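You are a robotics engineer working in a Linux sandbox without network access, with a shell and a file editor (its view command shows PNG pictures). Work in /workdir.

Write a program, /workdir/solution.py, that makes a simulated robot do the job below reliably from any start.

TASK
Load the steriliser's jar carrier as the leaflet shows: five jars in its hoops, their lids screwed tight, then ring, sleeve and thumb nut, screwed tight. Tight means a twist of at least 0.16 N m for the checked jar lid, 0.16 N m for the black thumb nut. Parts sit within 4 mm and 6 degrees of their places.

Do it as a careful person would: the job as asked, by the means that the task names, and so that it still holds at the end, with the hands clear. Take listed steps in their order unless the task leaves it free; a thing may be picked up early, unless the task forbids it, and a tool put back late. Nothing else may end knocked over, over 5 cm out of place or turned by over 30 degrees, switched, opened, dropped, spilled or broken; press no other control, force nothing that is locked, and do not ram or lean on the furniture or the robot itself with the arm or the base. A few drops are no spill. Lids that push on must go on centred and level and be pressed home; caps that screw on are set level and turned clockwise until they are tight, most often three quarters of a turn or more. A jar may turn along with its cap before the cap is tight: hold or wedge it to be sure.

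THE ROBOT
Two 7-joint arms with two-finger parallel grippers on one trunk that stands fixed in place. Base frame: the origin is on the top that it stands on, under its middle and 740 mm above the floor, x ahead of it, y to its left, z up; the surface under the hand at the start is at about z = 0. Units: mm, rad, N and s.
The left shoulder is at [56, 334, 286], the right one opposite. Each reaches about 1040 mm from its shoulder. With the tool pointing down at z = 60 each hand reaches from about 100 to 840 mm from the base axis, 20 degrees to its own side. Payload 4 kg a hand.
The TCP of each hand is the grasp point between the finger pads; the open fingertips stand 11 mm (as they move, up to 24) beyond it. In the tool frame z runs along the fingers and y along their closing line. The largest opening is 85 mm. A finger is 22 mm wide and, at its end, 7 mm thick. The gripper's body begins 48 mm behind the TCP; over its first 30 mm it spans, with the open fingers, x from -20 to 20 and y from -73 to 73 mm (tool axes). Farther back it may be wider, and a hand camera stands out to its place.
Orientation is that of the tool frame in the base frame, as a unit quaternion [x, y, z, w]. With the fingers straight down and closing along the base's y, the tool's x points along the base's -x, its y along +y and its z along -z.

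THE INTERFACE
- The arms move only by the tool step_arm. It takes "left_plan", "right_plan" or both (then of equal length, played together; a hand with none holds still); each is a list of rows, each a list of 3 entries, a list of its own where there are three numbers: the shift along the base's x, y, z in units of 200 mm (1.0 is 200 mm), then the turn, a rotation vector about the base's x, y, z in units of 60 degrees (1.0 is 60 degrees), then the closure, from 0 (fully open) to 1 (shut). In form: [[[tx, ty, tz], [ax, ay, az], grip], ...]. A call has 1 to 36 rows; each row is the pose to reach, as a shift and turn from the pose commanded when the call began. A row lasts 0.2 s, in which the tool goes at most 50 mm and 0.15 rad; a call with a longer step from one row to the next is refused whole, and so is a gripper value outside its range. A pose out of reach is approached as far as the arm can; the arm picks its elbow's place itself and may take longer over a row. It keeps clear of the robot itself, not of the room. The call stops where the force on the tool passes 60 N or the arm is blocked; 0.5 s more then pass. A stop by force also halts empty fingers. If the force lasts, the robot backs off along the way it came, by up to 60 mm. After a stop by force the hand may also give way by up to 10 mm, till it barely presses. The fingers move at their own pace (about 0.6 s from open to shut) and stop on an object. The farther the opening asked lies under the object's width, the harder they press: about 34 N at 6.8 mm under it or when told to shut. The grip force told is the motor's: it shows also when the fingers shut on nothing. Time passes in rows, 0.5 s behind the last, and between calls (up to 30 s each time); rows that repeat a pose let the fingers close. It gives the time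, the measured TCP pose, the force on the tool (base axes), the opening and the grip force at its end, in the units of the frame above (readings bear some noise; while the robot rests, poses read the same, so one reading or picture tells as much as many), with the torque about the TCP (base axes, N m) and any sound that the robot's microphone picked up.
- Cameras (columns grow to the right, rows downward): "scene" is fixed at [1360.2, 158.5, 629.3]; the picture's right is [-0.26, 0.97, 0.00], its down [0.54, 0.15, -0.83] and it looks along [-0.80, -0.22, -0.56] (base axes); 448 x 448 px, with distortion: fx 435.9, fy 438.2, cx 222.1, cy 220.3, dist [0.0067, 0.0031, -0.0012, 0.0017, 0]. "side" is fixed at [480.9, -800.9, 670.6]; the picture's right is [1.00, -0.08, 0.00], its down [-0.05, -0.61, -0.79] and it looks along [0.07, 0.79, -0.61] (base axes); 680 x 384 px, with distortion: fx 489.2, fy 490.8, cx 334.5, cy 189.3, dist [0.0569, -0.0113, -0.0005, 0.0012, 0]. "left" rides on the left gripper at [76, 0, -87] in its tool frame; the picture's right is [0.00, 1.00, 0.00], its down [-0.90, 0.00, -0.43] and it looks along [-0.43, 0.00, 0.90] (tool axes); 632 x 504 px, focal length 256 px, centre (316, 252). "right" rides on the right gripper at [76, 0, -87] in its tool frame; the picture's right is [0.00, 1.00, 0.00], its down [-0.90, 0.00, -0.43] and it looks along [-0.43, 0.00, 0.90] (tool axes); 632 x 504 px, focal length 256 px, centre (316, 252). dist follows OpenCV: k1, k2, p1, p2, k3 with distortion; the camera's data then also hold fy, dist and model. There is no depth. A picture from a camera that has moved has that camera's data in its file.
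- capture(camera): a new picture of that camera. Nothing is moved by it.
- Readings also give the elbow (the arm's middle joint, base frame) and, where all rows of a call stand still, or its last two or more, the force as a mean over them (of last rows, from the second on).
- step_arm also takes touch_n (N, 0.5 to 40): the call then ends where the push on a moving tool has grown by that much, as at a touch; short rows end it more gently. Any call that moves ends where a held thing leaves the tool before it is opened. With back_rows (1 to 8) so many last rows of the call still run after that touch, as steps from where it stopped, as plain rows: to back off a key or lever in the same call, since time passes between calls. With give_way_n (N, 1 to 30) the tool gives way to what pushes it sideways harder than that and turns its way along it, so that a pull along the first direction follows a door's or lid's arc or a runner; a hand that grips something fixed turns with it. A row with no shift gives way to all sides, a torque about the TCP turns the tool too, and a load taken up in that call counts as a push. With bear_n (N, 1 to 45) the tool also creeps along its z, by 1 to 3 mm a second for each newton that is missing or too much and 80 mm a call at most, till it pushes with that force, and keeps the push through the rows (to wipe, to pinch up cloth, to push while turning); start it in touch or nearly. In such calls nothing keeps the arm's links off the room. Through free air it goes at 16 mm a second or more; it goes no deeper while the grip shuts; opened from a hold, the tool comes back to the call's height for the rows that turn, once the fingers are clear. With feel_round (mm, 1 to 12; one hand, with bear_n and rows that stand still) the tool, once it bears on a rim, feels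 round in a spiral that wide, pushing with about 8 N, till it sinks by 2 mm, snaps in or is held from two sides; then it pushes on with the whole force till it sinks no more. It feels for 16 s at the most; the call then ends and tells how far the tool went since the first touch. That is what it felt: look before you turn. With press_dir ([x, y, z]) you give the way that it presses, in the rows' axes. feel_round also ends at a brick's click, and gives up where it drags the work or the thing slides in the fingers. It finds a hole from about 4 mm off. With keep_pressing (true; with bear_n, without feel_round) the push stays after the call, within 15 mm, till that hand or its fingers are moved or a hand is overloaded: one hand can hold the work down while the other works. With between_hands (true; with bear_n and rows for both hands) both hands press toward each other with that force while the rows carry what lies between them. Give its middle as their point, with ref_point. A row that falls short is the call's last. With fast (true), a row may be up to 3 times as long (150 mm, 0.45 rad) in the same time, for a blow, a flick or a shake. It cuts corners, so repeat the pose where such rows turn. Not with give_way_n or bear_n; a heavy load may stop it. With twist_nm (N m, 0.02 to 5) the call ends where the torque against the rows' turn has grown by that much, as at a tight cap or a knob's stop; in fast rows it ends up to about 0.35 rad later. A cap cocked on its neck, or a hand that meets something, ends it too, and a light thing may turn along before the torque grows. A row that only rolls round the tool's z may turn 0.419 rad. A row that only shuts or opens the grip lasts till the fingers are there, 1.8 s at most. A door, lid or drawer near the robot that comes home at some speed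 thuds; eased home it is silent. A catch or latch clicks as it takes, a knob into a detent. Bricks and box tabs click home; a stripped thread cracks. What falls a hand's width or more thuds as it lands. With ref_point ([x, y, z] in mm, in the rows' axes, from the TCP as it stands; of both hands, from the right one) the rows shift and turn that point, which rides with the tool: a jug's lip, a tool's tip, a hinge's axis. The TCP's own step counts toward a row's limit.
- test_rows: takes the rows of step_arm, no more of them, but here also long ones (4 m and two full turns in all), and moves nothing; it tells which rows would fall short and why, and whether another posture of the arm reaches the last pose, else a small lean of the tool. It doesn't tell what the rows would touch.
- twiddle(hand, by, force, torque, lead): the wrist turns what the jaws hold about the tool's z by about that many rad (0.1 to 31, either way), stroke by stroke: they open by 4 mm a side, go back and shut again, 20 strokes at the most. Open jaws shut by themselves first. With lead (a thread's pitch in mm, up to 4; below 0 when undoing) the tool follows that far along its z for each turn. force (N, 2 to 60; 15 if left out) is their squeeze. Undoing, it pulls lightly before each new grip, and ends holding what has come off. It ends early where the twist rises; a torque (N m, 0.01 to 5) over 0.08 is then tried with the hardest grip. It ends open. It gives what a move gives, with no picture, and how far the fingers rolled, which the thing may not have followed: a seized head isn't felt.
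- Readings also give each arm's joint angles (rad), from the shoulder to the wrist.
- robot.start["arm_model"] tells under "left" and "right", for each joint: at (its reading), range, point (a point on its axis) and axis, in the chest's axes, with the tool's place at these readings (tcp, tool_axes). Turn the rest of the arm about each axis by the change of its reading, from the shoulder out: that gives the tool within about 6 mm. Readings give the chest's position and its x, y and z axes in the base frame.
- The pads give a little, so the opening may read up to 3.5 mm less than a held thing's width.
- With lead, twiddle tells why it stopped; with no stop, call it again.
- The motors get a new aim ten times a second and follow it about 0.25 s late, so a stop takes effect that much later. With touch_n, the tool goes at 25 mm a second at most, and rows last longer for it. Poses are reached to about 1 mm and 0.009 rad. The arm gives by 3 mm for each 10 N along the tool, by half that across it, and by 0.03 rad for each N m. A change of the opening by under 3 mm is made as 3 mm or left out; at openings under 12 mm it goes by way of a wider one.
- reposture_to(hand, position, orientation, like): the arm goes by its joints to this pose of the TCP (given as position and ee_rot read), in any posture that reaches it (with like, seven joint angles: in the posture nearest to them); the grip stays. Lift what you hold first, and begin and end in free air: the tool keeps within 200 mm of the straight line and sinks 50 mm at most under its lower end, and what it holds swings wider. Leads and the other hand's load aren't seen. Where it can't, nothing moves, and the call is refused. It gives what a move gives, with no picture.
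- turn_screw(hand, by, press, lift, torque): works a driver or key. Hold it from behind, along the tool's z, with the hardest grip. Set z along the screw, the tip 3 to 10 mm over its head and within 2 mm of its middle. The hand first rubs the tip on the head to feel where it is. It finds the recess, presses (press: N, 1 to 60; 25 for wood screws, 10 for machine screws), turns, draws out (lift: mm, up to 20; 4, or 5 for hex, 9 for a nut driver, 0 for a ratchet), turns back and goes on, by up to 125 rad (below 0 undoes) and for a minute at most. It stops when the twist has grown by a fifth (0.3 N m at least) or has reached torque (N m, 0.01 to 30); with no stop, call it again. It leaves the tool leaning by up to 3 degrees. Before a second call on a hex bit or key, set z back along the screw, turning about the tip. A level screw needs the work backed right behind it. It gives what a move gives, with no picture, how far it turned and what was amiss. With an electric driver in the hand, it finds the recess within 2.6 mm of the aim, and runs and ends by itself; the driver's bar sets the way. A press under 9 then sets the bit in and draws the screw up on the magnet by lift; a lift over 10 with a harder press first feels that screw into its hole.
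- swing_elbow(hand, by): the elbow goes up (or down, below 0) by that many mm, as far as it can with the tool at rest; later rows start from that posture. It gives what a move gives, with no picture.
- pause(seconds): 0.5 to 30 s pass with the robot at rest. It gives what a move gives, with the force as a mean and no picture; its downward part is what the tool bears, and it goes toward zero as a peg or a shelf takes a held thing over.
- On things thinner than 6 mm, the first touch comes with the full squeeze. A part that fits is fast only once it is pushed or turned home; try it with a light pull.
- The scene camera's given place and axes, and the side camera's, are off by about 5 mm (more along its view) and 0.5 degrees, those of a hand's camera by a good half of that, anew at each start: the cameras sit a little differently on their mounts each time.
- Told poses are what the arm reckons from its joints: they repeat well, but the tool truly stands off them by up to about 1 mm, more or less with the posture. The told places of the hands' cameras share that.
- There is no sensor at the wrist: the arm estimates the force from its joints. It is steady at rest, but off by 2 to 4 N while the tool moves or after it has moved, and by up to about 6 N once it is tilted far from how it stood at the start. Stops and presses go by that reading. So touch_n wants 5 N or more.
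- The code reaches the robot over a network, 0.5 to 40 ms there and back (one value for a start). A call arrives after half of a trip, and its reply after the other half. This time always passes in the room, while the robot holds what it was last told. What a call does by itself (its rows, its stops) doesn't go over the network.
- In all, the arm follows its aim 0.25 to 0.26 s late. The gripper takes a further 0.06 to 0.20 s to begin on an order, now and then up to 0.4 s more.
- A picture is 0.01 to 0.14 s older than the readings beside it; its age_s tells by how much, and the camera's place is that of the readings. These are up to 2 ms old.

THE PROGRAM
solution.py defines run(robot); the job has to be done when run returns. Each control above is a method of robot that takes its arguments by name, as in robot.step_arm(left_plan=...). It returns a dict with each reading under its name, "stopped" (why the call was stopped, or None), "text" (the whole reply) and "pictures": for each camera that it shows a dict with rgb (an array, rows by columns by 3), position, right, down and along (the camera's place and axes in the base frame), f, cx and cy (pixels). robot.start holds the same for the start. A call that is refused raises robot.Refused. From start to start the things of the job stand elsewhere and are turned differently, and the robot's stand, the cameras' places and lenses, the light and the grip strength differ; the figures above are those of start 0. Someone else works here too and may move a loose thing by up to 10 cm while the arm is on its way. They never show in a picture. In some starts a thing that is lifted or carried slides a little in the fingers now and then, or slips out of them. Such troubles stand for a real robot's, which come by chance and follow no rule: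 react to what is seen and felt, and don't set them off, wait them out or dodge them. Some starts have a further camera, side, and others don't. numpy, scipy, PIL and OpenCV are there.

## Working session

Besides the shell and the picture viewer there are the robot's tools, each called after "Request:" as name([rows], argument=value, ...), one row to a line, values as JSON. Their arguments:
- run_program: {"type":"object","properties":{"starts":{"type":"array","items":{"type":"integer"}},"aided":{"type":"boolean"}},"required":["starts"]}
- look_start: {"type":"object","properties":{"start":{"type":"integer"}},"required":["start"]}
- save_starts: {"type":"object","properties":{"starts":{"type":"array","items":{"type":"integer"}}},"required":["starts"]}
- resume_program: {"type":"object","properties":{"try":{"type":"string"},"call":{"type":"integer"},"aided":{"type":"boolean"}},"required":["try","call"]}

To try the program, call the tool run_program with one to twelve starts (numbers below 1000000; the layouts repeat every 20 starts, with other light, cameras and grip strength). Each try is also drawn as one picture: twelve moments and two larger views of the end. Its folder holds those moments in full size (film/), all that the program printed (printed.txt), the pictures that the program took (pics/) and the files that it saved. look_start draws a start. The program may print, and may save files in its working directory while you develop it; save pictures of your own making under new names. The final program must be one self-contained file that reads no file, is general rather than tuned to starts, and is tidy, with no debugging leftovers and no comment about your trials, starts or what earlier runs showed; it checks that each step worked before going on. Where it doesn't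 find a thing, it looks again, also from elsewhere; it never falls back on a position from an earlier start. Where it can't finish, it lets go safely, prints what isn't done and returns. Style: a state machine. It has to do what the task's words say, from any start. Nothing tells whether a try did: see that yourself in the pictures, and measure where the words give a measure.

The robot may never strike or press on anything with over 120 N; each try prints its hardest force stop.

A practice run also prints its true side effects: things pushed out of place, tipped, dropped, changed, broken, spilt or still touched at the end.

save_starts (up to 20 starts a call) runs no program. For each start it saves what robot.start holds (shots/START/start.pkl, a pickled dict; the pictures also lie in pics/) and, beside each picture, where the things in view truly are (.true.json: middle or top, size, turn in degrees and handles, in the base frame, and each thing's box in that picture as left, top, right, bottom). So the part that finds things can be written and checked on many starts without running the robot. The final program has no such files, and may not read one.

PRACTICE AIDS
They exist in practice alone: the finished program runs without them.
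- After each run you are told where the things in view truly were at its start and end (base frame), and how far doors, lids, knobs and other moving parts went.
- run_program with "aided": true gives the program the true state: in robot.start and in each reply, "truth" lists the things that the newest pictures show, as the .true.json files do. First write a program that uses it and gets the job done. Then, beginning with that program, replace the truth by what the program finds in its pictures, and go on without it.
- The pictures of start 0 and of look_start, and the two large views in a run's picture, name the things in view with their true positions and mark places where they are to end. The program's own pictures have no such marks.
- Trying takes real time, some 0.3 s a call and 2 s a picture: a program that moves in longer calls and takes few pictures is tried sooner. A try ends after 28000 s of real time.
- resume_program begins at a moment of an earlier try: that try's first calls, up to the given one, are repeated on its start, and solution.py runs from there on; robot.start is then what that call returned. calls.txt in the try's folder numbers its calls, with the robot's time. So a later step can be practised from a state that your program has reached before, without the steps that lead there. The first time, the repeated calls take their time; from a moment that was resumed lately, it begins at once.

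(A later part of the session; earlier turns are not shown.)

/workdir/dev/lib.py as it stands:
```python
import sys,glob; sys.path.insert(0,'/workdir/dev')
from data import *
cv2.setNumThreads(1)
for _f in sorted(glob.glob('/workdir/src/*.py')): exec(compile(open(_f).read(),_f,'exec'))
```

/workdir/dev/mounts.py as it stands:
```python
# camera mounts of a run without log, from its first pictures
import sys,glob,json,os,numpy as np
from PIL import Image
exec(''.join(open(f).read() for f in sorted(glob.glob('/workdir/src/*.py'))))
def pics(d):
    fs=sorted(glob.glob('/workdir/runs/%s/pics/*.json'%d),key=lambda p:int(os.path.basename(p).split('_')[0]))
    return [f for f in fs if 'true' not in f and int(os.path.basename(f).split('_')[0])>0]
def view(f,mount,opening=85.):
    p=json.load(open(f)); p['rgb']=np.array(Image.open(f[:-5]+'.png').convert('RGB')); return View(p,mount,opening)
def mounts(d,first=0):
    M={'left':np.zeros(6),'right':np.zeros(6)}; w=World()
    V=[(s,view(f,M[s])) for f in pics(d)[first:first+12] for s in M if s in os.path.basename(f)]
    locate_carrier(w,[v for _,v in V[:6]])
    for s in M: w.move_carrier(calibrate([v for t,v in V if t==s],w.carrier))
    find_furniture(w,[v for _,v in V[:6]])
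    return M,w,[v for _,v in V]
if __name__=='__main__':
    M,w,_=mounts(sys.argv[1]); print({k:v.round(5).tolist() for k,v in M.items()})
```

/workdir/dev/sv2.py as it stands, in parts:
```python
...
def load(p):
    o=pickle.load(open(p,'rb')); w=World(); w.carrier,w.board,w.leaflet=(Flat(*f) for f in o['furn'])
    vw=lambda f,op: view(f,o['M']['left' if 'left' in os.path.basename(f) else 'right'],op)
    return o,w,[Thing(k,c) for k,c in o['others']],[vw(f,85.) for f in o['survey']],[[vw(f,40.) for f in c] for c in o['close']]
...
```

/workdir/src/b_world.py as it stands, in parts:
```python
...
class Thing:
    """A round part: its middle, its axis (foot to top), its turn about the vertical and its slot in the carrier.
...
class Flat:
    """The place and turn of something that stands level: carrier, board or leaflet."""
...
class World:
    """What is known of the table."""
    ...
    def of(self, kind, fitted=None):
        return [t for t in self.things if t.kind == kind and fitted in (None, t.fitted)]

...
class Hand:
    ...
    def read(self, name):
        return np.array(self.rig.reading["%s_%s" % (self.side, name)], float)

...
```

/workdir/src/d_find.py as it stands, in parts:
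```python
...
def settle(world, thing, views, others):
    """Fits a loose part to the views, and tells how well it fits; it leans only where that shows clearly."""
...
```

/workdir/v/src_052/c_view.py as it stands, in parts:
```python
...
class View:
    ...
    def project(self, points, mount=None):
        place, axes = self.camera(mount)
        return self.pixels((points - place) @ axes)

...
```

Request:
run_program(starts=[300,301,302,303,304,305,307,308,309,310,312,313], aided=true)

```text
start 300: the program ran to its end; ended at 965 s after 578 calls; force stops 0; side effects: none; picture: runs/059_start300/film.png
truly, at the start (base frame, mm): jar carrier middle [463.0, -10.0, 92.0], turned 45.0 degrees; small rillettes jar middle [308.0, -126.0, 45.0], turned 91.0 degrees; small rillettes jar middle [258.0, -248.0, 45.0], turned -28.0 degrees; small rillettes jar middle [488.0, -219.0, 45.0], turned 45.0 degrees; small rillettes jar middle [329.0, -309.0, 45.0], turned -168.0 degrees; small rillettes jar middle [357.0, -207.0, 45.0], turned 15.0 degrees; clamping ring middle [567.0, 197.0, 23.0], turned 42.0 degrees; wooden sleeve middle [865.0, 90.0, 20.0], turned 64.0 degrees; checked jar lid middle [555.0, -159.0, 17.0], turned 45.0 degrees; checked jar lid middle [631.0, -111.0, 17.0], turned -144.0 degrees; checked jar lid middle [685.0, 77.0, 17.0], turned -48.0 degrees; checked jar lid middle [761.0, -11.0, 15.0], turned -89.0 degrees; checked jar lid middle [787.0, 316.0, 5.0], turned -33.0 degrees; black thumb nut middle [705.0, 252.0, 11.0], turned -80.0 degrees; jar board middle [488.0, -35.0, 13.0], turned 45.0 degrees; leaflet middle [275.0, 186.0, 133.0], turned 42.0 degrees
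truly, at the end (base frame, mm): jar carrier middle [463.0, -10.0, 92.0], turned 45.0 degrees; small rillettes jar middle [418.0, 36.0, 53.0], turned -21.0 degrees; small rillettes jar middle [474.0, -74.0, 53.0], turned -154.0 degrees; small rillettes jar middle [494.0, 47.0, 53.0], turned -98.0 degrees; small rillettes jar middle [529.0, -22.0, 53.0], turned 36.0 degrees; small rillettes jar middle [404.0, -40.0, 53.0], turned -53.0 degrees; clamping ring middle [464.0, -10.0, 100.0], turned 45.0 degrees; wooden sleeve middle [482.0, 5.0, 53.0], turned 12.0 degrees; checked jar lid middle [404.0, -40.0, 83.0], turned 57.0 degrees; checked jar lid middle [474.0, -74.0, 83.0], turned -150.0 degrees; checked jar lid middle [418.0, 36.0, 83.0], turned 127.0 degrees; checked jar lid middle [494.0, 47.0, 83.0], turned 59.0 degrees; checked jar lid middle [529.0, -22.0, 83.0], turned 82.0 degrees; black thumb nut middle [704.0, 253.0, 11.0], turned -79.0 degrees; cheese mill crank middle [178.0, 733.0, 280.0], turned to -0.0 degrees (shut 0.0, open 360.0); cheese mill middle [178.0, 723.0, 245.0], turned -135.0 degrees
truly, parts that move: cheese mill crank turns from 0 (shut) to 360 (open) degrees: -0 at the start, -0 to -0 on the way, -0 at the end
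carry: staged ring at r 115, z 119
carry: staged sleeve at r 54, z 128
Not done: 1 sleeve not fitted, 1 nut not fitted

start 301: the program ran to its end; ended at 1167 s after 664 calls; force stops 0; side effects: none; picture: runs/059_start301/film.png
truly, at the start (base frame, mm): jar carrier middle [534.0, 60.0, 92.0], turned 45.0 degrees; small rillettes jar middle [383.0, -266.0, 45.0], turned 58.0 degrees; small rillettes jar middle [639.0, -74.0, 45.0], turned 135.0 degrees; small rillettes jar middle [583.0, -131.0, 45.0], turned -54.0 degrees; small rillettes jar middle [335.0, -170.0, 45.0], turned 143.0 degrees; small rillettes jar middle [467.0, -120.0, 45.0], turned 45.0 degrees; clamping ring middle [704.0, 181.0, 23.0], turned 45.0 degrees; wooden sleeve middle [923.0, 128.0, 9.0], turned -119.0 degrees; checked jar lid middle [366.0, -83.0, 17.0], turned -168.0 degrees; checked jar lid middle [686.0, -28.0, 17.0], turned 45.0 degrees; checked jar lid middle [762.0, 24.0, 17.0], turned 141.0 degrees; checked jar lid middle [856.0, 80.0, 14.0], turned 140.0 degrees; checked jar lid middle [752.0, 425.0, 5.0], turned -11.0 degrees; black thumb nut middle [857.0, 294.0, 9.0], turned -96.0 degrees; leaflet middle [308.0, 216.0, 133.0], turned 50.0 degrees; jar board middle [559.0, 36.0, 13.0], turned 45.0 degrees
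truly, at the end (base frame, mm): jar carrier middle [534.0, 60.0, 92.0], turned 45.0 degrees; small rillettes jar middle [600.0, 49.0, 53.0], turned 23.0 degrees; small rillettes jar middle [489.0, 107.0, 53.0], turned -20.0 degrees; small rillettes jar middle [563.0, 118.0, 53.0], turned -149.0 degrees; small rillettes jar middle [546.0, -4.0, 53.0], turned 85.0 degrees; small rillettes jar middle [477.0, 30.0, 53.0], turned 22.0 degrees; clamping ring middle [535.0, 60.0, 99.0], turned 45.0 degrees; wooden sleeve middle [569.0, 78.0, 52.0], turned 92.0 degrees; checked jar lid middle [546.0, -4.0, 83.0], turned -23.0 degrees; checked jar lid middle [477.0, 30.0, 83.0], turned -110.0 degrees; checked jar lid middle [600.0, 49.0, 83.0], turned -30.0 degrees; checked jar lid middle [563.0, 118.0, 83.0], turned 153.0 degrees; checked jar lid middle [489.0, 107.0, 83.0], turned 134.0 degrees; black thumb nut middle [857.0, 294.0, 9.0], turned -96.0 degrees; spinner lid middle [-5.0, 627.0, 243.0], turned to -0.0 degrees (shut 0.0, open 95.0); spinner crank middle [-38.0, 592.0, 282.0], turned to -0.0 degrees (shut 0.0, open 360.0)
truly, parts that move: spinner lid turns from 0 (shut) to 95 (open) degrees: -0 at the start, -0 to -0 on the way, -0 at the end; spinner crank turns from 0 (shut) to 360 (open) degrees: -0 at the start, -0 to -0 on the way, -0 at the end
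carry: the right hand did not get where it was sent (stopped in row 8 (right hand): the held thing left the tool; the commanded pose is now the measured one)
fetch: the right fingers did not close on the jar
carry: staged ring at r 82, z 181
carry: staged sleeve at r 52, z 133
Not done: 1 sleeve not fitted, 1 nut not fitted

start 302: the program ran to its end; ended at 922 s after 535 calls; force stops 0; side effects: none; picture: runs/059_start302/film.png
truly, at the start (base frame, mm): jar carrier middle [497.0, -46.0, 92.0], turned 91.0 degrees; small rillettes jar middle [501.0, -232.0, 45.0], turned -100.0 degrees; small rillettes jar middle [698.0, -251.0, 45.0], turned -104.0 degrees; small rillettes jar middle [687.0, -343.0, 45.0], turned -146.0 degrees; small rillettes jar middle [541.0, -355.0, 45.0], turned -153.0 degrees; small rillettes jar middle [672.0, -166.0, 45.0], turned -97.0 degrees; clamping ring middle [527.0, 161.0, 23.0], turned 91.0 degrees; wooden sleeve middle [451.0, 264.0, 32.0], turned -75.0 degrees; checked jar lid middle [650.0, -72.0, 17.0], turned -16.0 degrees; checked jar lid middle [665.0, 3.0, 17.0], turned 91.0 degrees; checked jar lid middle [664.0, 88.0, 17.0], turned 91.0 degrees; checked jar lid middle [662.0, 173.0, 17.0], turned 91.0 degrees; checked jar lid middle [685.0, 346.0, 5.0], turned 111.0 degrees; black thumb nut middle [614.0, 359.0, 9.0], turned 176.0 degrees; leaflet middle [211.0, 17.0, 133.0], turned 82.0 degrees; jar board middle [532.0, -45.0, 13.0], turned 91.0 degrees
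truly, at the end (base frame, mm): jar carrier middle [497.0, -46.0, 92.0], turned 91.0 degrees; small rillettes jar middle [431.0, -46.0, 53.0], turned -165.0 degrees; small rillettes jar middle [479.0, -108.0, 53.0], turned -110.0 degrees; small rillettes jar middle [553.0, -83.0, 53.0], turned 146.0 degrees; small rillettes jar middle [549.0, -6.0, 53.0], turned 47.0 degrees; small rillettes jar middle [474.0, 15.0, 53.0], turned 106.0 degrees; clamping ring middle [497.0, -45.0, 100.0], turned 91.0 degrees; wooden sleeve middle [507.0, 22.0, 112.0], turned 113.0 degrees; checked jar lid middle [431.0, -46.0, 83.0], turned 70.0 degrees; checked jar lid middle [474.0, 15.0, 83.0], turned -109.0 degrees; checked jar lid middle [549.0, -6.0, 83.0], turned -108.0 degrees; checked jar lid middle [479.0, -108.0, 83.0], turned -48.0 degrees; checked jar lid middle [553.0, -83.0, 83.0], turned -135.0 degrees; black thumb nut middle [614.0, 359.0, 9.0], turned 176.0 degrees
carry: staged ring at r 119, z 109
carry: staged sleeve at r 93, z 104
carry: staged sleeve at r 74, z 104
Not done: 1 sleeve not fitted, 1 nut not fitted

start 303: the program ran to its end; ended at 1072 s after 640 calls; force stops 0; side effects: none; picture: runs/059_start303/film.png
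truly, at the start (base frame, mm): jar carrier middle [502.0, 23.0, 92.0], turned 44.0 degrees; small rillettes jar middle [412.0, -325.0, 45.0], turned -163.0 degrees; small rillettes jar middle [456.0, -231.0, 45.0], turned 47.0 degrees; small rillettes jar middle [524.0, -186.0, 45.0], turned 44.0 degrees; small rillettes jar middle [339.0, -238.0, 45.0], turned 98.0 degrees; small rillettes jar middle [408.0, -130.0, 45.0], turned -45.0 degrees; clamping ring middle [640.0, 185.0, 23.0], turned 40.0 degrees; wooden sleeve middle [731.0, 328.0, 20.0], turned 69.0 degrees; checked jar lid middle [592.0, -127.0, 17.0], turned 44.0 degrees; checked jar lid middle [678.0, -84.0, 17.0], turned -43.0 degrees; checked jar lid middle [714.0, -9.0, 17.0], turned 44.0 degrees; checked jar lid middle [751.0, 75.0, 17.0], turned -10.0 degrees; checked jar lid middle [827.0, 137.0, 17.0], turned 77.0 degrees; black thumb nut middle [857.0, 235.0, 9.0], turned 121.0 degrees; leaflet middle [324.0, 233.0, 133.0], turned 40.0 degrees; jar board middle [527.0, -2.0, 13.0], turned 44.0 degrees
truly, at the end (base frame, mm): jar carrier middle [503.0, 23.0, 92.0], turned 44.0 degrees; small rillettes jar middle [513.0, -42.0, 53.0], turned 176.0 degrees; small rillettes jar middle [445.0, -6.0, 53.0], turned -8.0 degrees; small rillettes jar middle [535.0, 81.0, 53.0], turned -81.0 degrees; small rillettes jar middle [568.0, 10.0, 53.0], turned 91.0 degrees; small rillettes jar middle [458.0, 71.0, 53.0], turned -154.0 degrees; clamping ring middle [504.0, 23.0, 99.0], turned 43.0 degrees; wooden sleeve middle [586.0, 63.0, 40.0], turned 56.0 degrees; checked jar lid middle [445.0, -6.0, 83.0], turned 96.0 degrees; checked jar lid middle [513.0, -42.0, 83.0], turned 85.0 degrees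; checked jar lid middle [458.0, 71.0, 83.0], turned -172.0 degrees; checked jar lid middle [535.0, 81.0, 83.0], turned -123.0 degrees; checked jar lid middle [568.0, 10.0, 83.0], turned -154.0 degrees; black thumb nut middle [857.0, 235.0, 9.0], turned 121.0 degrees; cheese mill middle [214.0, 759.0, 245.0], turned -135.0 degrees; cheese dish middle [152.0, 697.0, 140.0], turned -135.0 degrees
insert: the lid does not go down in its place
carry: staged ring at r 95, z 163
carry: staged sleeve at r 95, z 100
Not done: 1 sleeve not fitted, 1 nut not fitted

start 304: the program ran to its end; ended at 1029 s after 610 calls; force stops 0; side effects: none; picture: runs/059_start304/film.png
truly, at the start (base frame, mm): jar carrier middle [463.0, -10.0, 92.0], turned 45.0 degrees; small rillettes jar middle [331.0, -325.0, 45.0], turned 69.0 degrees; small rillettes jar middle [413.0, -284.0, 45.0], turned -54.0 degrees; small rillettes jar middle [489.0, -201.0, 45.0], turned 34.0 degrees; small rillettes jar middle [274.0, -228.0, 45.0], turned -51.0 degrees; small rillettes jar middle [281.0, -128.0, 45.0], turned 136.0 degrees; clamping ring middle [633.0, 110.0, 23.0], turned 45.0 degrees; wooden sleeve middle [779.0, 207.0, 20.0], turned 64.0 degrees; checked jar lid middle [555.0, -159.0, 17.0], turned 45.0 degrees; checked jar lid middle [615.0, -99.0, 17.0], turned 45.0 degrees; checked jar lid middle [681.0, -65.0, 17.0], turned -122.0 degrees; checked jar lid middle [752.0, 9.0, 17.0], turned -33.0 degrees; checked jar lid middle [680.0, 308.0, 5.0], turned 138.0 degrees; black thumb nut middle [795.0, 96.0, 21.0], turned 130.0 degrees; leaflet middle [242.0, 193.0, 133.0], turned 44.0 degrees; jar board middle [488.0, -35.0, 13.0], turned 45.0 degrees
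truly, at the end (base frame, mm): jar carrier middle [464.0, -10.0, 92.0], turned 45.0 degrees; small rillettes jar middle [474.0, -74.0, 53.0], turned -56.0 degrees; small rillettes jar middle [495.0, 49.0, 53.0], turned -134.0 degrees; small rillettes jar middle [418.0, 38.0, 53.0], turned 18.0 degrees; small rillettes jar middle [529.0, -19.0, 53.0], turned -115.0 degrees; small rillettes jar middle [404.0, -39.0, 53.0], turned 114.0 degrees; clamping ring middle [465.0, -10.0, 99.0], turned 45.0 degrees; wooden sleeve middle [543.0, 29.0, 40.0], turned 44.0 degrees; checked jar lid middle [404.0, -39.0, 83.0], turned -139.0 degrees; checked jar lid middle [474.0, -74.0, 83.0], turned -171.0 degrees; checked jar lid middle [418.0, 38.0, 83.0], turned 54.0 degrees; checked jar lid middle [529.0, -19.0, 83.0], turned 100.0 degrees; checked jar lid middle [495.0, 49.0, 83.0], turned -92.0 degrees; black thumb nut middle [795.0, 97.0, 21.0], turned 130.0 degrees; cheese mill crank middle [178.0, 733.0, 280.0], turned to -0.0 degrees (shut 0.0, open 360.0); cheese mill middle [178.0, 723.0, 245.0], turned -135.0 degrees
truly, parts that move: cheese mill crank turns from 0 (shut) to 360 (open) degrees: -0 at the start, -0 to -0 on the way, -0 at the end
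fetch: the jar is no longer where it was
carry: staged ring at r 40, z 183
carry: staged sleeve at r 95, z 98
Not done: 1 sleeve not fitted, 1 nut not fitted

start 305: the program ran to its end; ended at 994 s after 584 calls; force stops 0; side effects: none; picture: runs/059_start305/film.png
truly, at the start (base frame, mm): jar carrier middle [431.0, -47.0, 92.0], turned 46.0 degrees; small rillettes jar middle [314.0, -392.0, 45.0], turned 50.0 degrees; small rillettes jar middle [398.0, -316.0, 45.0], turned 46.0 degrees; small rillettes jar middle [356.0, -232.0, 45.0], turned 24.0 degrees; small rillettes jar middle [253.0, -162.0, 45.0], turned -73.0 degrees; small rillettes jar middle [246.0, -332.0, 45.0], turned 107.0 degrees; clamping ring middle [600.0, 75.0, 23.0], turned 46.0 degrees; wooden sleeve middle [677.0, 218.0, 20.0], turned 78.0 degrees; checked jar lid middle [554.0, -203.0, 17.0], turned 125.0 degrees; checked jar lid middle [584.0, -134.0, 17.0], turned 46.0 degrees; checked jar lid middle [643.0, -73.0, 17.0], turned 46.0 degrees; checked jar lid middle [703.0, -13.0, 17.0], turned 46.0 degrees; checked jar lid middle [762.0, 48.0, 17.0], turned 46.0 degrees; black thumb nut middle [819.0, 110.0, 9.0], turned 12.0 degrees; leaflet middle [247.0, 192.0, 133.0], turned 52.0 degrees; jar board middle [456.0, -72.0, 13.0], turned 46.0 degrees
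truly, at the end (base frame, mm): jar carrier middle [431.0, -47.0, 92.0], turned 46.0 degrees; small rillettes jar middle [495.0, -57.0, 53.0], turned 9.0 degrees; small rillettes jar middle [373.0, -78.0, 53.0], turned -100.0 degrees; small rillettes jar middle [385.0, -1.0, 53.0], turned -15.0 degrees; small rillettes jar middle [460.0, 11.0, 53.0], turned -142.0 degrees; small rillettes jar middle [443.0, -111.0, 53.0], turned 25.0 degrees; clamping ring middle [431.0, -46.0, 100.0], turned 45.0 degrees; wooden sleeve middle [513.0, -6.0, 40.0], turned 85.0 degrees; checked jar lid middle [443.0, -111.0, 83.0], turned 150.0 degrees; checked jar lid middle [373.0, -78.0, 83.0], turned 131.0 degrees; checked jar lid middle [495.0, -57.0, 83.0], turned 116.0 degrees; checked jar lid middle [385.0, -1.0, 83.0], turned -168.0 degrees; checked jar lid middle [460.0, 11.0, 83.0], turned 69.0 degrees; black thumb nut middle [819.0, 110.0, 9.0], turned 12.0 degrees; cheese mill presser middle [159.0, 690.0, 352.0], slid to -0.0 (shut 0.0, open 38.0); cheese mill lid middle [144.0, 705.0, 383.0], turned to -0.0 degrees (shut 0.0, open 100.0)
truly, parts that move: cheese mill presser slides from 0 (shut) to 38 (open) mm: -0 at the start, -0 to -0 on the way, -0 at the end; cheese mill lid turns from 0 (shut) to 100 (open) degrees: -0 at the start, -0 to -0 on the way, -0 at the end
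fetch: the jar is no longer where it was
carry: staged ring at r 75, z 182
carry: staged sleeve at r 93, z 102
Not done: 1 sleeve not fitted, 1 nut not fitted

start 307: the program ran to its end; ended at 964 s after 574 calls; force stops 0; side effects: none; picture: runs/059_start307/film.png
truly, at the start (base frame, mm): jar carrier middle [463.0, -10.0, 92.0], turned 45.0 degrees; small rillettes jar middle [343.0, -364.0, 45.0], turned 73.0 degrees; small rillettes jar middle [267.0, -211.0, 45.0], turned 147.0 degrees; small rillettes jar middle [505.0, -215.0, 45.0], turned -145.0 degrees; small rillettes jar middle [312.0, -135.0, 45.0], turned -13.0 degrees; small rillettes jar middle [412.0, -249.0, 45.0], turned -69.0 degrees; clamping ring middle [633.0, 110.0, 23.0], turned 45.0 degrees; wooden sleeve middle [761.0, 223.0, 20.0], turned -63.0 degrees; checked jar lid middle [555.0, -159.0, 17.0], turned 45.0 degrees; checked jar lid middle [615.0, -99.0, 17.0], turned 45.0 degrees; checked jar lid middle [675.0, -39.0, 17.0], turned 45.0 degrees; checked jar lid middle [528.0, 168.0, 17.0], turned -132.0 degrees; checked jar lid middle [668.0, 248.0, 17.0], turned -156.0 degrees; black thumb nut middle [813.0, 169.0, 9.0], turned 6.0 degrees; leaflet middle [266.0, 196.0, 133.0], turned 44.0 degrees; jar board middle [488.0, -35.0, 13.0], turned 45.0 degrees
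truly, at the end (base frame, mm): jar carrier middle [463.0, -10.0, 92.0], turned 45.0 degrees; small rillettes jar middle [529.0, -21.0, 53.0], turned 67.0 degrees; small rillettes jar middle [475.0, -74.0, 53.0], turned 82.0 degrees; small rillettes jar middle [492.0, 47.0, 53.0], turned 73.0 degrees; small rillettes jar middle [418.0, 35.0, 53.0], turned -108.0 degrees; small rillettes jar middle [406.0, -40.0, 53.0], turned -101.0 degrees; clamping ring middle [464.0, -10.0, 99.0], turned 45.0 degrees; wooden sleeve middle [551.0, 30.0, 29.0], turned -63.0 degrees; checked jar lid middle [406.0, -40.0, 83.0], turned 162.0 degrees; checked jar lid middle [475.0, -74.0, 83.0], turned 130.0 degrees; checked jar lid middle [529.0, -21.0, 83.0], turned -125.0 degrees; checked jar lid middle [418.0, 35.0, 83.0], turned 13.0 degrees; checked jar lid middle [492.0, 47.0, 83.0], turned -115.0 degrees; black thumb nut middle [813.0, 169.0, 9.0], turned 6.0 degrees; cheese mill middle [178.0, 723.0, 245.0], turned -135.0 degrees; cheese dish middle [116.0, 661.0, 140.0], turned -135.0 degrees
carry: staged ring at r 125, z 106
fetch: the sleeve is no longer where it was
carry: staged sleeve at r 81, z 103
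Not done: 1 sleeve not fitted, 1 nut not fitted

start 308: the program ran to its end; ended at 1058 s after 613 calls; force stops 0; side effects: none; picture: runs/059_start308/film.png
truly, at the start (base frame, mm): jar carrier middle [463.0, -10.0, 92.0], turned 45.0 degrees; small rillettes jar middle [245.0, -208.0, 45.0], turned 86.0 degrees; small rillettes jar middle [287.0, -395.0, 27.0], turned -49.0 degrees; small rillettes jar middle [526.0, -233.0, 45.0], turned -131.0 degrees; small rillettes jar middle [270.0, -303.0, 45.0], turned -120.0 degrees; small rillettes jar middle [397.0, -229.0, 45.0], turned -108.0 degrees; clamping ring middle [633.0, 110.0, 23.0], turned 45.0 degrees; wooden sleeve middle [764.0, 256.0, 20.0], turned 96.0 degrees; checked jar lid middle [319.0, -112.0, 17.0], turned -50.0 degrees; checked jar lid middle [615.0, -99.0, 17.0], turned 45.0 degrees; checked jar lid middle [698.0, -50.0, 17.0], turned 36.0 degrees; checked jar lid middle [792.0, 58.0, 17.0], turned -144.0 degrees; checked jar lid middle [821.0, 143.0, 13.0], turned 65.0 degrees; black thumb nut middle [686.0, 245.0, 21.0], turned -14.0 degrees; leaflet middle [323.0, 213.0, 133.0], turned 45.0 degrees; jar board middle [488.0, -35.0, 13.0], turned 45.0 degrees
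truly, at the end (base frame, mm): jar carrier middle [463.0, -10.0, 92.0], turned 45.0 degrees; small rillettes jar middle [405.0, -39.0, 53.0], turned 36.0 degrees; small rillettes jar middle [474.0, -74.0, 53.0], turned 33.0 degrees; small rillettes jar middle [495.0, 49.0, 53.0], turned 99.0 degrees; small rillettes jar middle [529.0, -19.0, 53.0], turned 120.0 degrees; small rillettes jar middle [417.0, 38.0, 53.0], turned 156.0 degrees; clamping ring middle [464.0, -10.0, 99.0], turned 46.0 degrees; wooden sleeve middle [484.0, 5.0, 53.0], turned 66.0 degrees; checked jar lid middle [474.0, -74.0, 83.0], turned 96.0 degrees; checked jar lid middle [405.0, -39.0, 83.0], turned 56.0 degrees; checked jar lid middle [417.0, 38.0, 83.0], turned -165.0 degrees; checked jar lid middle [529.0, -19.0, 83.0], turned 125.0 degrees; checked jar lid middle [495.0, 49.0, 83.0], turned 15.0 degrees; black thumb nut middle [686.0, 245.0, 21.0], turned -14.0 degrees; cheese mill presser middle [194.0, 725.0, 352.0], slid to -0.0 (shut 0.0, open 38.0); cheese mill lid middle [179.0, 740.0, 383.0], turned to -0.0 degrees (shut 0.0, open 100.0)
truly, parts that move: cheese mill presser slides from 0 (shut) to 38 (open) mm: -0 at the start, -0 to -0 on the way, -0 at the end; cheese mill lid turns from 0 (shut) to 100 (open) degrees: -0 at the start, -0 to -0 on the way, -0 at the end
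insert: the lid has shifted in the fingers
carry: staged ring at r 21, z 183
carry: staged sleeve at r 16, z 183
Not done: 1 sleeve not fitted, 1 nut not fitted

start 309: the program ran to its end; ended at 901 s after 534 calls; force stops 0; side effects: none; picture: runs/059_start309/film.png
truly, at the start (base frame, mm): jar carrier middle [506.0, -103.0, 92.0], turned 135.0 degrees; small rillettes jar middle [602.0, -262.0, 45.0], turned 121.0 degrees; small rillettes jar middle [735.0, -173.0, 45.0], turned 48.0 degrees; small rillettes jar middle [796.0, -119.0, 45.0], turned 42.0 degrees; small rillettes jar middle [770.0, -285.0, 45.0], turned -99.0 degrees; small rillettes jar middle [837.0, -195.0, 45.0], turned 89.0 degrees; clamping ring middle [305.0, 64.0, 23.0], turned -131.0 degrees; wooden sleeve middle [250.0, 166.0, 20.0], turned -157.0 degrees; checked jar lid middle [654.0, -11.0, 17.0], turned 135.0 degrees; checked jar lid middle [617.0, 64.0, 17.0], turned 126.0 degrees; checked jar lid middle [567.0, 136.0, 15.0], turned 163.0 degrees; checked jar lid middle [474.0, 170.0, 17.0], turned 135.0 degrees; checked jar lid middle [414.0, 230.0, 17.0], turned 135.0 degrees; black thumb nut middle [354.0, 289.0, 9.0], turned 57.0 degrees; leaflet middle [281.0, -245.0, 133.0], turned 135.0 degrees; jar board middle [530.0, -78.0, 13.0], turned 135.0 degrees
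truly, at the end (base frame, mm): jar carrier middle [506.0, -103.0, 92.0], turned 135.0 degrees; small rillettes jar middle [460.0, -148.0, 53.0], turned -2.0 degrees; small rillettes jar middle [448.0, -74.0, 53.0], turned -16.0 degrees; small rillettes jar middle [536.0, -163.0, 53.0], turned -44.0 degrees; small rillettes jar middle [517.0, -38.0, 53.0], turned 107.0 degrees; small rillettes jar middle [572.0, -94.0, 53.0], turned -25.0 degrees; clamping ring middle [505.0, -103.0, 99.0], turned -153.0 degrees; wooden sleeve middle [495.0, -78.0, 40.0], turned -160.0 degrees; checked jar lid middle [460.0, -148.0, 83.0], turned -139.0 degrees; checked jar lid middle [448.0, -74.0, 83.0], turned -57.0 degrees; checked jar lid middle [536.0, -163.0, 83.0], turned 55.0 degrees; checked jar lid middle [517.0, -38.0, 83.0], turned -140.0 degrees; checked jar lid middle [572.0, -94.0, 83.0], turned -140.0 degrees; black thumb nut middle [354.0, 289.0, 9.0], turned 57.0 degrees; leaflet middle [281.0, -245.0, 133.0], turned 135.0 degrees; spinner lid middle [-62.0, -641.0, 243.0], turned to -0.0 degrees (shut 0.0, open 95.0)
truly, parts that move: spinner lid turns from 0 (shut) to 95 (open) degrees: -0 at the start, -0 to -0 on the way, -0 at the end
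carry: staged ring at r 61, z 183
carry: staged sleeve at r 28, z 178
Not done: 1 sleeve not fitted, 1 nut not fitted

start 310: the program ran to its end; ended at 1061 s after 602 calls; force stops 0; side effects: none; picture: runs/059_start310/film.png
truly, at the start (base frame, mm): jar carrier middle [463.0, -10.0, 92.0], turned 45.0 degrees; small rillettes jar middle [394.0, -362.0, 45.0], turned 107.0 degrees; small rillettes jar middle [359.0, -269.0, 45.0], turned 112.0 degrees; small rillettes jar middle [214.0, -329.0, 27.0], turned -44.0 degrees; small rillettes jar middle [294.0, -138.0, 45.0], turned -79.0 degrees; small rillettes jar middle [514.0, -225.0, 45.0], turned 141.0 degrees; clamping ring middle [611.0, 148.0, 23.0], turned -48.0 degrees; wooden sleeve middle [753.0, 236.0, 9.0], turned -46.0 degrees; checked jar lid middle [555.0, -159.0, 17.0], turned 45.0 degrees; checked jar lid middle [615.0, -99.0, 17.0], turned 45.0 degrees; checked jar lid middle [712.0, -62.0, 15.0], turned -47.0 degrees; checked jar lid middle [762.0, 28.0, 17.0], turned 178.0 degrees; checked jar lid middle [839.0, 246.0, 5.0], turned 90.0 degrees; black thumb nut middle [675.0, 261.0, 21.0], turned 63.0 degrees; leaflet middle [286.0, 215.0, 133.0], turned 46.0 degrees; jar board middle [488.0, -35.0, 13.0], turned 45.0 degrees
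truly, at the end (base frame, mm): jar carrier middle [463.0, -10.0, 92.0], turned 45.0 degrees; small rillettes jar middle [528.0, -22.0, 53.0], turned 7.0 degrees; small rillettes jar middle [405.0, -40.0, 53.0], turned 90.0 degrees; small rillettes jar middle [474.0, -74.0, 53.0], turned -84.0 degrees; small rillettes jar middle [492.0, 49.0, 53.0], turned -126.0 degrees; small rillettes jar middle [416.0, 37.0, 53.0], turned 82.0 degrees; clamping ring middle [464.0, -11.0, 100.0], turned -26.0 degrees; wooden sleeve middle [485.0, 8.0, 53.0], turned 68.0 degrees; checked jar lid middle [405.0, -40.0, 83.0], turned 115.0 degrees; checked jar lid middle [474.0, -74.0, 83.0], turned 145.0 degrees; checked jar lid middle [528.0, -22.0, 83.0], turned 68.0 degrees; checked jar lid middle [416.0, 37.0, 83.0], turned -36.0 degrees; checked jar lid middle [492.0, 49.0, 84.0], turned 175.0 degrees; black thumb nut middle [675.0, 261.0, 21.0], turned 63.0 degrees; cheese mill presser middle [194.0, 725.0, 352.0], slid to -0.0 (shut 0.0, open 38.0); cheese mill lid middle [179.0, 740.0, 383.0], turned to -0.0 degrees (shut 0.0, open 100.0)
truly, parts that move: cheese mill presser slides from 0 (shut) to 38 (open) mm: -0 at the start, -0 to -0 on the way, -0 at the end; cheese mill lid turns from 0 (shut) to 100 (open) degrees: -0 at the start, -0 to -0 on the way, -0 at the end
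fetch: the jar is no longer where it was
carry: staged ring at r 77, z 180
carry: staged sleeve at r 64, z 109
Not done: 1 sleeve not fitted, 1 nut not fitted

start 312: the program ran to its end; ended at 940 s after 541 calls; force stops 0; side effects: none; picture: runs/059_start312/film.png
truly, at the start (base frame, mm): jar carrier middle [485.0, -130.0, 92.0], turned 90.0 degrees; small rillettes jar middle [580.0, -457.0, 45.0], turned 60.0 degrees; small rillettes jar middle [650.0, -345.0, 45.0], turned 90.0 degrees; small rillettes jar middle [678.0, -254.0, 45.0], turned 85.0 degrees; small rillettes jar middle [478.0, -415.0, 45.0], turned -53.0 degrees; small rillettes jar middle [528.0, -314.0, 45.0], turned 91.0 degrees; clamping ring middle [450.0, 139.0, 23.0], turned 84.0 degrees; wooden sleeve middle [609.0, 236.0, 20.0], turned 75.0 degrees; checked jar lid middle [672.0, -170.0, 17.0], turned -66.0 degrees; checked jar lid middle [697.0, -75.0, 15.0], turned 7.0 degrees; checked jar lid middle [655.0, 0.0, 17.0], turned 90.0 degrees; checked jar lid middle [622.0, 94.0, 17.0], turned 77.0 degrees; checked jar lid middle [612.0, 301.0, 5.0], turned -134.0 degrees; black thumb nut middle [682.0, 197.0, 21.0], turned -17.0 degrees; jar board middle [520.0, -130.0, 13.0], turned 90.0 degrees; leaflet middle [208.0, -2.0, 133.0], turned 96.0 degrees
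truly, at the end (base frame, mm): jar carrier middle [485.0, -130.0, 92.0], turned 90.0 degrees; small rillettes jar middle [539.0, -170.0, 53.0], turned -34.0 degrees; small rillettes jar middle [463.0, -193.0, 53.0], turned 67.0 degrees; small rillettes jar middle [420.0, -131.0, 53.0], turned 33.0 degrees; small rillettes jar middle [540.0, -92.0, 53.0], turned 153.0 degrees; small rillettes jar middle [466.0, -67.0, 53.0], turned 11.0 degrees; clamping ring middle [485.0, -130.0, 99.0], turned 90.0 degrees; wooden sleeve middle [516.0, -49.0, 29.0], turned 177.0 degrees; checked jar lid middle [420.0, -131.0, 83.0], turned 35.0 degrees; checked jar lid middle [539.0, -170.0, 83.0], turned -58.0 degrees; checked jar lid middle [463.0, -193.0, 83.0], turned -169.0 degrees; checked jar lid middle [466.0, -67.0, 83.0], turned -153.0 degrees; checked jar lid middle [540.0, -92.0, 83.0], turned -64.0 degrees; black thumb nut middle [682.0, 197.0, 21.0], turned -17.0 degrees
fetch: the jar is no longer where it was
carry: staged ring at r 20, z 183
carry: staged sleeve at r 80, z 106
Not done: 1 sleeve not fitted, 1 nut not fitted

start 313: the program ran to its end; ended at 886 s after 506 calls; force stops 0; side effects: none; picture: runs/059_start313/film.png
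truly, at the start (base frame, mm): jar carrier middle [485.0, -30.0, 92.0], turned 90.0 degrees; small rillettes jar middle [614.0, -341.0, 45.0], turned 112.0 degrees; small rillettes jar middle [649.0, -230.0, 45.0], turned -90.0 degrees; small rillettes jar middle [566.0, -198.0, 45.0], turned -126.0 degrees; small rillettes jar middle [513.0, -299.0, 45.0], turned -41.0 degrees; small rillettes jar middle [468.0, -202.0, 45.0], turned -148.0 degrees; clamping ring middle [520.0, 176.0, 23.0], turned 90.0 degrees; wooden sleeve middle [548.0, 306.0, 32.0], turned -169.0 degrees; checked jar lid middle [698.0, -143.0, 15.0], turned 155.0 degrees; checked jar lid middle [679.0, 23.0, 17.0], turned -133.0 degrees; checked jar lid middle [655.0, 100.0, 17.0], turned 90.0 degrees; checked jar lid middle [655.0, 185.0, 17.0], turned 90.0 degrees; checked jar lid middle [678.0, 265.0, 17.0], turned 87.0 degrees; black thumb nut middle [450.0, 298.0, 21.0], turned -174.0 degrees; jar board middle [520.0, -30.0, 13.0], turned 90.0 degrees; leaflet middle [190.0, 10.0, 133.0], turned 93.0 degrees
truly, at the end (base frame, mm): jar carrier middle [485.0, -30.0, 92.0], turned 90.0 degrees; small rillettes jar middle [539.0, -70.0, 53.0], turned 43.0 degrees; small rillettes jar middle [465.0, -94.0, 53.0], turned -130.0 degrees; small rillettes jar middle [464.0, 32.0, 53.0], turned 122.0 degrees; small rillettes jar middle [540.0, 8.0, 53.0], turned 161.0 degrees; small rillettes jar middle [420.0, -30.0, 53.0], turned 143.0 degrees; clamping ring middle [485.0, -30.0, 100.0], turned 90.0 degrees; wooden sleeve middle [495.0, 0.0, 42.0], turned 168.0 degrees; checked jar lid middle [539.0, -70.0, 83.0], turned -87.0 degrees; checked jar lid middle [464.0, 32.0, 83.0], turned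 12.0 degrees; checked jar lid middle [420.0, -30.0, 83.0], turned -125.0 degrees; checked jar lid middle [540.0, 8.0, 83.0], turned 145.0 degrees; checked jar lid middle [465.0, -94.0, 83.0], turned 7.0 degrees; black thumb nut middle [450.0, 298.0, 21.0], turned -174.0 degrees
carry: staged ring at r 127, z 107
carry: staged sleeve at r 55, z 121
Not done: 1 sleeve not fitted, 1 nut not fitted
```

```bash
cd /workdir; for d in runs/059_start*; do echo "== $d"; awk '/STAGED ring/{p=1} /STAGED sleeve/{p=0} p' $d/log.txt | grep "STATE fetch.*ring\|TROUBLE\|FOUND\|STATE turn_ring" | grep -v staged | sed -E 's/nut at \([^)]*\), tilted [0-9]+ deg,? ?//; s/sleeve at \([^)]*\), tilted [0-9]+ deg,? ?//; s/\(.(nut|sleeve).[^)]*\),? ?//g' | cut -c1-200; done; grep -h "fetch.*sleeve\|search_parts.*sleeve\|TROUBLE fetch\|FOUND" runs/059_start307/log.txt | cut -c1-260
```

```text
== runs/059_start300
 1083 FOUND [ring at (557.1, 58.9, 68.1), tilted 41 deg] TRUE [('ring', [558.0, 59.0, 68.0], [-1.0, 136.0], 40), ]
 1097 STATE fetch left ring at (557.1, 58.9, 68.1), tilted 41 deg -> ring at (653.4, 88.4, 23.0), tilted 0 deg slot None lean 15
 1130 STATE fetch left ring at (654.1, 88.3, 23.0), tilted 0 deg -> ring at (463.4, -10.4, 99.3), tilted 0 deg slot 0 lean 0
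== runs/059_start301
 1313 FOUND [ring at (665.9, 140.7, 38.1), tilted 14 deg, ] TRUE [('ring', [665.0, 141.0, 41.0], [4.0, 77.0], 15), ]
 1329 STATE fetch left ring at (665.9, 140.7, 38.1), tilted 14 deg -> ring at (674.7, 223.0, 23.0), tilted 0 deg slot None lean 15
 1361 STATE fetch left ring at (675.3, 222.9, 23.0), tilted 0 deg -> ring at (534.1, 59.9, 99.3), tilted 0 deg slot 0 lean 0
== runs/059_start302
  959 FOUND [ring at (531.4, 84.7, 62.6), tilted 34 deg] TRUE [('ring', [531.0, 85.0, 63.0], [0.0, 125.0], 35), ]
  970 STATE fetch left ring at (531.4, 84.7, 62.6), tilted 34 deg -> ring at (577.3, 161.5, 23.0), tilted 0 deg slot None lean 0
 1000 STATE fetch left ring at (578.3, 161.5, 23.0), tilted 0 deg -> ring at (497.6, -45.5, 99.3), tilted 0 deg slot 0 lean 0
== runs/059_start303
 1256 FOUND [ring at (599.9, 95.9, 66.1), tilted 39 deg] TRUE [('ring', [601.0, 97.0, 66.0], [-1.0, 134.0], 39), ]
 1272 STATE fetch left ring at (599.9, 95.9, 66.1), tilted 39 deg -> ring at (647.5, 184.1, 23.0), tilted 0 deg slot None lean 15
 1307 STATE fetch left ring at (648.7, 183.4, 23.0), tilted 0 deg -> ring at (502.3, 21.5, 99.3), tilted 0 deg slot 0 lean 0
 1363 STATE turn_ring 
== runs/059_start304
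 1244 FOUND [ring at (491.3, 15.3, 99.7), tilted 1 deg] TRUE [('ring', [491.0, 16.0, 99.0], [88.0, 110.0], 0), ]
 1269 STATE fetch left ring at (491.3, 15.3, 99.7), tilted 1 deg -> ring at (464.4, -10.7, 99.3), tilted 0 deg slot 0 lean 0
== runs/059_start305
 1127 FOUND [ring at (566.9, 51.9, 27.2), tilted 3 deg, ] TRUE [('ring', [568.0, 52.0, 27.0], [11.0, 43.0], 3), ]
 1142 STATE fetch left ring at (566.9, 51.9, 27.2), tilted 3 deg -> ring at (430.7, -47.0, 99.3), tilted 0 deg slot 0 lean 0
== runs/059_start307
 1059 FOUND [ring at (576.9, 71.2, 60.4), tilted 33 deg] TRUE [('ring', [577.0, 72.0, 61.0], [-5.0, 126.0], 33), ]
 1070 STATE fetch left ring at (576.9, 71.2, 60.4), tilted 33 deg -> ring at (654.3, 88.1, 23.0), tilted 0 deg slot None lean 15
 1098 STATE fetch left ring at (654.8, 88.3, 23.0), tilted 0 deg -> ring at (463.8, -11.4, 99.3), tilted 0 deg slot 0 lean 0
 1139 TROUBLE fetch the sleeve is no longer where it was 
 1179 FOUND [] TRUE [('ring', [464.0, -10.0, 99.0], [88.0, 111.0], 0), ]
== runs/059_start308
 1287 FOUND [ring at (476.6, 8.9, 99.7), tilted 1 deg] TRUE [('ring', [478.0, 9.0, 100.0], [88.0, 111.0], 0), ]
 1310 STATE fetch left ring at (476.6, 8.9, 99.7), tilted 1 deg -> ring at (462.4, -10.3, 99.3), tilted 0 deg slot 0 lean 0
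== runs/059_start309
 1040 FOUND [ring at (418.3, 39.0, 23.0), tilted 0 deg, ] TRUE [('ring', [418.0, 38.0, 27.0], [12.0, 43.0], 3), ]
 1054 STATE fetch left ring at (418.3, 39.0, 23.0), tilted 0 deg -> ring at (505.3, -103.0, 99.3), tilted 0 deg slot 0 lean 0
== runs/059_start310
 1280 FOUND [ring at (599.4, 60.7, 27.3), tilted 3 deg, ] TRUE [('ring', [600.0, 60.0, 28.0], [10.0, 45.0], 4), ]
 1303 STATE fetch left ring at (599.4, 60.7, 27.3), tilted 3 deg -> ring at (463.5, -10.6, 99.3), tilted 0 deg slot 0 lean 0
== runs/059_start312
 1106 FOUND [ring at (499.6, -108.9, 99.5), tilted 1 deg] TRUE [('ring', [499.0, -107.0, 99.0], [88.0, 111.0], 0), ]
 1106 STATE fetch right ring at (499.6, -108.9, 99.5), tilted 1 deg -> ring at (484.6, -131.9, 99.3), tilted 0 deg slot 0 lean 0
== runs/059_start313
 1028 FOUND [ring at (517.2, 106.6, 59.5), tilted 32 deg] TRUE [('ring', [517.0, 107.0, 60.0], [-4.0, 124.0], 32), ]
 1038 STATE fetch left ring at (517.2, 106.6, 59.5), tilted 32 deg -> ring at (570.0, 175.7, 23.0), tilted 0 deg slot None lean 0
 1066 STATE fetch left ring at (570.3, 175.1, 23.0), tilted 0 deg -> ring at (485.7, -30.2, 99.3), tilted 0 deg slot 0 lean 0
  207   search_parts sleeve at (761.9, 222.4, 20.0), tilted 0 deg v0.00 
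 1051   search_parts sleeve at (761.6, 222.3, 20.0), tilted 0 deg v0.00 
 1059 FOUND [nut at (812.6, 167.8, 8.5), tilted 0 deg, sleeve at (761.6, 222.3, 20.0), tilted 0 deg, ring at (576.9, 71.2, 60.4), tilted 33 deg] TRUE [('ring', [577.0, 72.0, 61.0], [-5.0, 126.0], 33), ('sleeve', [761.0, 223.0, 20.0], [0.0, 40.0], 0), ('nut', [
 1133 STATE fetch left sleeve at (761.6, 222.3, 20.0), tilted 0 deg -> sleeve at (640.1, 229.5, 32.0), tilted 0 deg slot None lean 15
 1139   search_parts no sleeve
 1139 TROUBLE fetch the sleeve is no longer where it was 
 1179   search_parts sleeve at (762.0, 222.8, 20.0), tilted 0 deg v0.00 
 1179 FOUND [nut at (812.9, 168.8, 8.5), tilted 0 deg, sleeve at (762.0, 222.8, 20.0), tilted 0 deg] TRUE [('ring', [464.0, -10.0, 99.0], [88.0, 111.0], 0), ('sleeve', [761.0, 223.0, 20.0], [0.0, 40.0], 0), ('nut', [813.0, 169.0, 9.0], [0.0, 17.0], 0)]
 1190 STATE fetch left sleeve at (762.0, 222.8, 20.0), tilted 0 deg -> sleeve at (640.1, 229.5, 32.0), tilted 0 deg slot None lean 15
 1193   search_parts sleeve at (761.6, 222.6, 20.0), tilted 0 deg v0.00 err[0.6 -0.4 0.0] tilt0
 1195   search_parts sleeve at (761.6, 222.6, 20.0), tilted 0 deg v0.00 err[0.6 -0.4 0.0] tilt0
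 1216 STATE fetch left sleeve at (640.7, 229.0, 32.0), tilted 0 deg -> sleeve at (463.9, -11.0, 130.3), tilted 0 deg slot 0 lean 0
 1221   search_parts sleeve at (640.3, 228.6, 32.0), tilted 0 deg v0.00 err[0.3 -0.4 0.0] tilt0
 1224   search_parts sleeve at (640.0, 228.6, 32.0), tilted 0 deg v0.00 err[-0.0 -0.4 0.0] tilt0
 1322   search_parts no sleeve
 1322 FOUND [nut at (812.3, 168.2, 8.5), tilted 0 deg] TRUE [('ring', [464.0, -10.0, 99.0], [88.0, 111.0], 0), ('sleeve', [551.0, 30.0, 29.0], [16.0, 42.0], 90), ('nut', [813.0, 169.0, 9.0], [0.0, 17.0], 0)]
 1385   search_parts no sleeve
 1385 FOUND [nut at (812.4, 167.8, 8.5), tilted 0 deg] TRUE [('ring', [464.0, -10.0, 99.0], [88.0, 111.0], 0), ('sleeve', [551.0, 30.0, 29.0], [16.0, 42.0], 90), ('nut', [813.0, 169.0, 9.0], [0.0, 17.0], 0)]
```

```bash
cd /workdir && grep -n -B8 -A2 "TROUBLE fetch the sleeve" runs/059_start307/log.txt | cut -c1-170; cat dev/picmap.py | head -20; cat dev/sheet.py | head -20
```

```text
1097- 1132   measure_fitted ring0 z88.4 t0 v0.72 d[0.2 -0.3 0.1] err[-0.2 -1.5 -0.1] tilt0 spin0.0
1098- 1132 STATE choose 
1099- 1133 STATE fetch left sleeve at (761.6, 222.3, 20.0), tilted 0 deg -> sleeve at (640.1, 229.5, 32.0), tilted 0 deg slot None lean 15
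1100- 1135    #479 step l t744 [438.8 30.6 214.8] yaw -180 tilt 0.2 Fz -1.3 Tz 0.18 w 40.5 0.1 twist_nm=2    
1101- 1137    #480 repo l t746 [728.2 177.3 239.4] yaw -180 tilt 14.8 Fz -0.9 Tz 0.19 w 40.5 0.0     
1102- 1138    #481 repo l t747 [728.0 177.0 149.4] yaw -180 tilt 14.9 Fz -1.3 Tz 0.1 w 40.5 0.0     
1103- 1138    #482 capture 109
1104- 1139   search_parts no sleeve
1105: 1139 TROUBLE fetch the sleeve is no longer where it was 
1106- 1139 STATE recover 
1107- 1139 STATE survey 
import sys,glob,json,os
d,a,b=sys.argv[1],int(sys.argv[2]),int(sys.argv[3])
fs=sorted([f for f in glob.glob('/workdir/runs/%s/pics/*.json'%d) if 'true' not in f and not os.path.basename(f).startswith('000')],key=lambda p:int(os.path.basename(p).split('_')[0]))
C=[l.split() for l in open('/workdir/runs/%s/calls.txt'%d) if l[0].isdigit()]
caps=iter(fs)
for c in C:
    x=''
    if c[-1]=='capture':
        f=next(caps,None)
        if f: x=os.path.basename(f)[:-5]+str([round(v) for v in json.load(open(f))['position']])
    if a<=int(c[0])<=b: print(c[0],c[1],c[-1][:4],x,end='; ')
print()
import sys
from PIL import Image,ImageDraw
d=sys.argv[1]; names=sys.argv[2:]; ims=[]
for n in names:
    n,_,c=n.partition(':')
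    im=Image.open('/workdir/runs/%s/pics/%s_%s.png'%(d,n[:-1].zfill(3),'left' if n[-1]=='l' else 'right')).convert('RGB')
    if c: x,y,w=map(int,c.split(',')); im=im.crop((x-w//2,y-int(w*.4),x+w//2,y+int(w*.4)))
    im=im.resize((500,400),Image.LANCZOS); ImageDraw.Draw(im).text((4,4),n,fill=(255,255,0)); ims.append(im)
k=min(3,len(ims)); S=Image.new('RGB',(500*k,400*((len(ims)+k-1)//k)))
for i,im in enumerate(ims): S.paste(im,(i%k*500,i//k*400))
S.save('/workdir/v/t.png')
```

```bash
cd /workdir && n=$(python3 dev/picmap.py 059_start307 482 482 | grep -o "[0-9]*_left" | cut -d_ -f1); echo $n; python3 dev/sheet.py 059_start307 ${n}l:316,230,420
```

```text
(no output)
```

View /workdir/v/t.png

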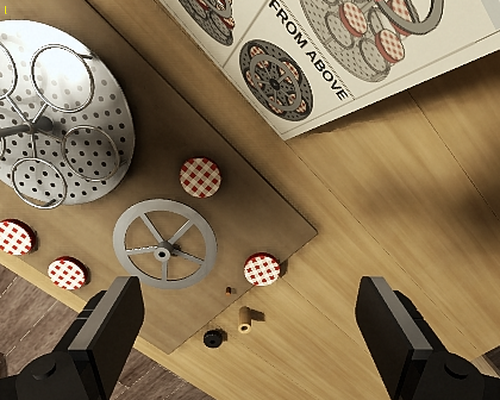

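```bash
cd /workdir && python3 dev/picmap.py 059_start307 480 484; ls runs/059_start307/pics | grep png | sort -n | sed -n 112,116p; cat dev/ds.py | head -30 | cut -c1-200
```

```text
480 747.3 repo ; 481 747.3 capt 526_left[780, 177, 253]; 482 749.7 repo ; 483 749.7 capt 528_left[695, 178, 342]; 484 750.7 step ; 
519_left.png
521_left.png
526_left.png
528_left.png
530_left.png
exec(open('/workdir/dev/lib.py').read())
def mounts(s): return pickle.load(open('/workdir/v/mount%d.pkl'%s,'rb'))
def tthing(t): 
    th=Thing(t['k'],t['centre']); th.centre[2]=np.mean(t['foot_top_z']); th.true_tilt=t['tilt']; th.tyaw=t['yaw']
    if t['tilt']>60: th.axis=heading(np.radians(t['yaw']-90))
    return th
def close(s,kind=None):
    R=recs(s); M=mounts(s)
    for a,b in zip(R,R[1:]):
        if a['t']=='far' and b['t']=='near' and kind in (None,a['tag'][1]):
            c=[t for t in b['truth']+a['truth'] if t['k']==a['tag'][1]]
            t=min(c,key=lambda t:gap(t['centre'],a['tag'][2]))
            yield tthing(t),[View(loadpic(r['path']),M[r['cam']],85) for r in (a,b)],b['truth']
```

```bash
cd /workdir && python3 dev/sheet.py 059_start307 526l:316,230,300 && cat > dev/s307.py <<'EOF'
exec(open('/workdir/dev/mounts.py').read().split("if __name__")[0])
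Thing.__repr__=lambda self:"%s at (%.1f, %.1f, %.1f), tilted %.0f" % (self.kind, *self.centre, math.degrees(self.tilt))
r=json.load(open('/workdir/runs/059_start307/rec.json'))[109]; w=World()
for k in 'carrier','board','leaflet': setattr(w,k,Flat(*r[k]))
w.things=[Thing(t['kind'],t['centre'],t['axis'],t['spin'],t['slot']) for t in r['things']]
v=view('/workdir/runs/059_start307/pics/526_left.json',np.array(r['mounts']['left']),40.5); s=w.of('sleeve')[0]; o=[t for t in w.things if t is not s]
print(settle(w,s,[v],o), v.project(s.centre))
EOF
python3 dev/s307.py
```

```text
(sleeve at (761.9, 222.3, 20.0), tilted 0, 0.3864433637485914) [264.66416765 223.53700692]
```

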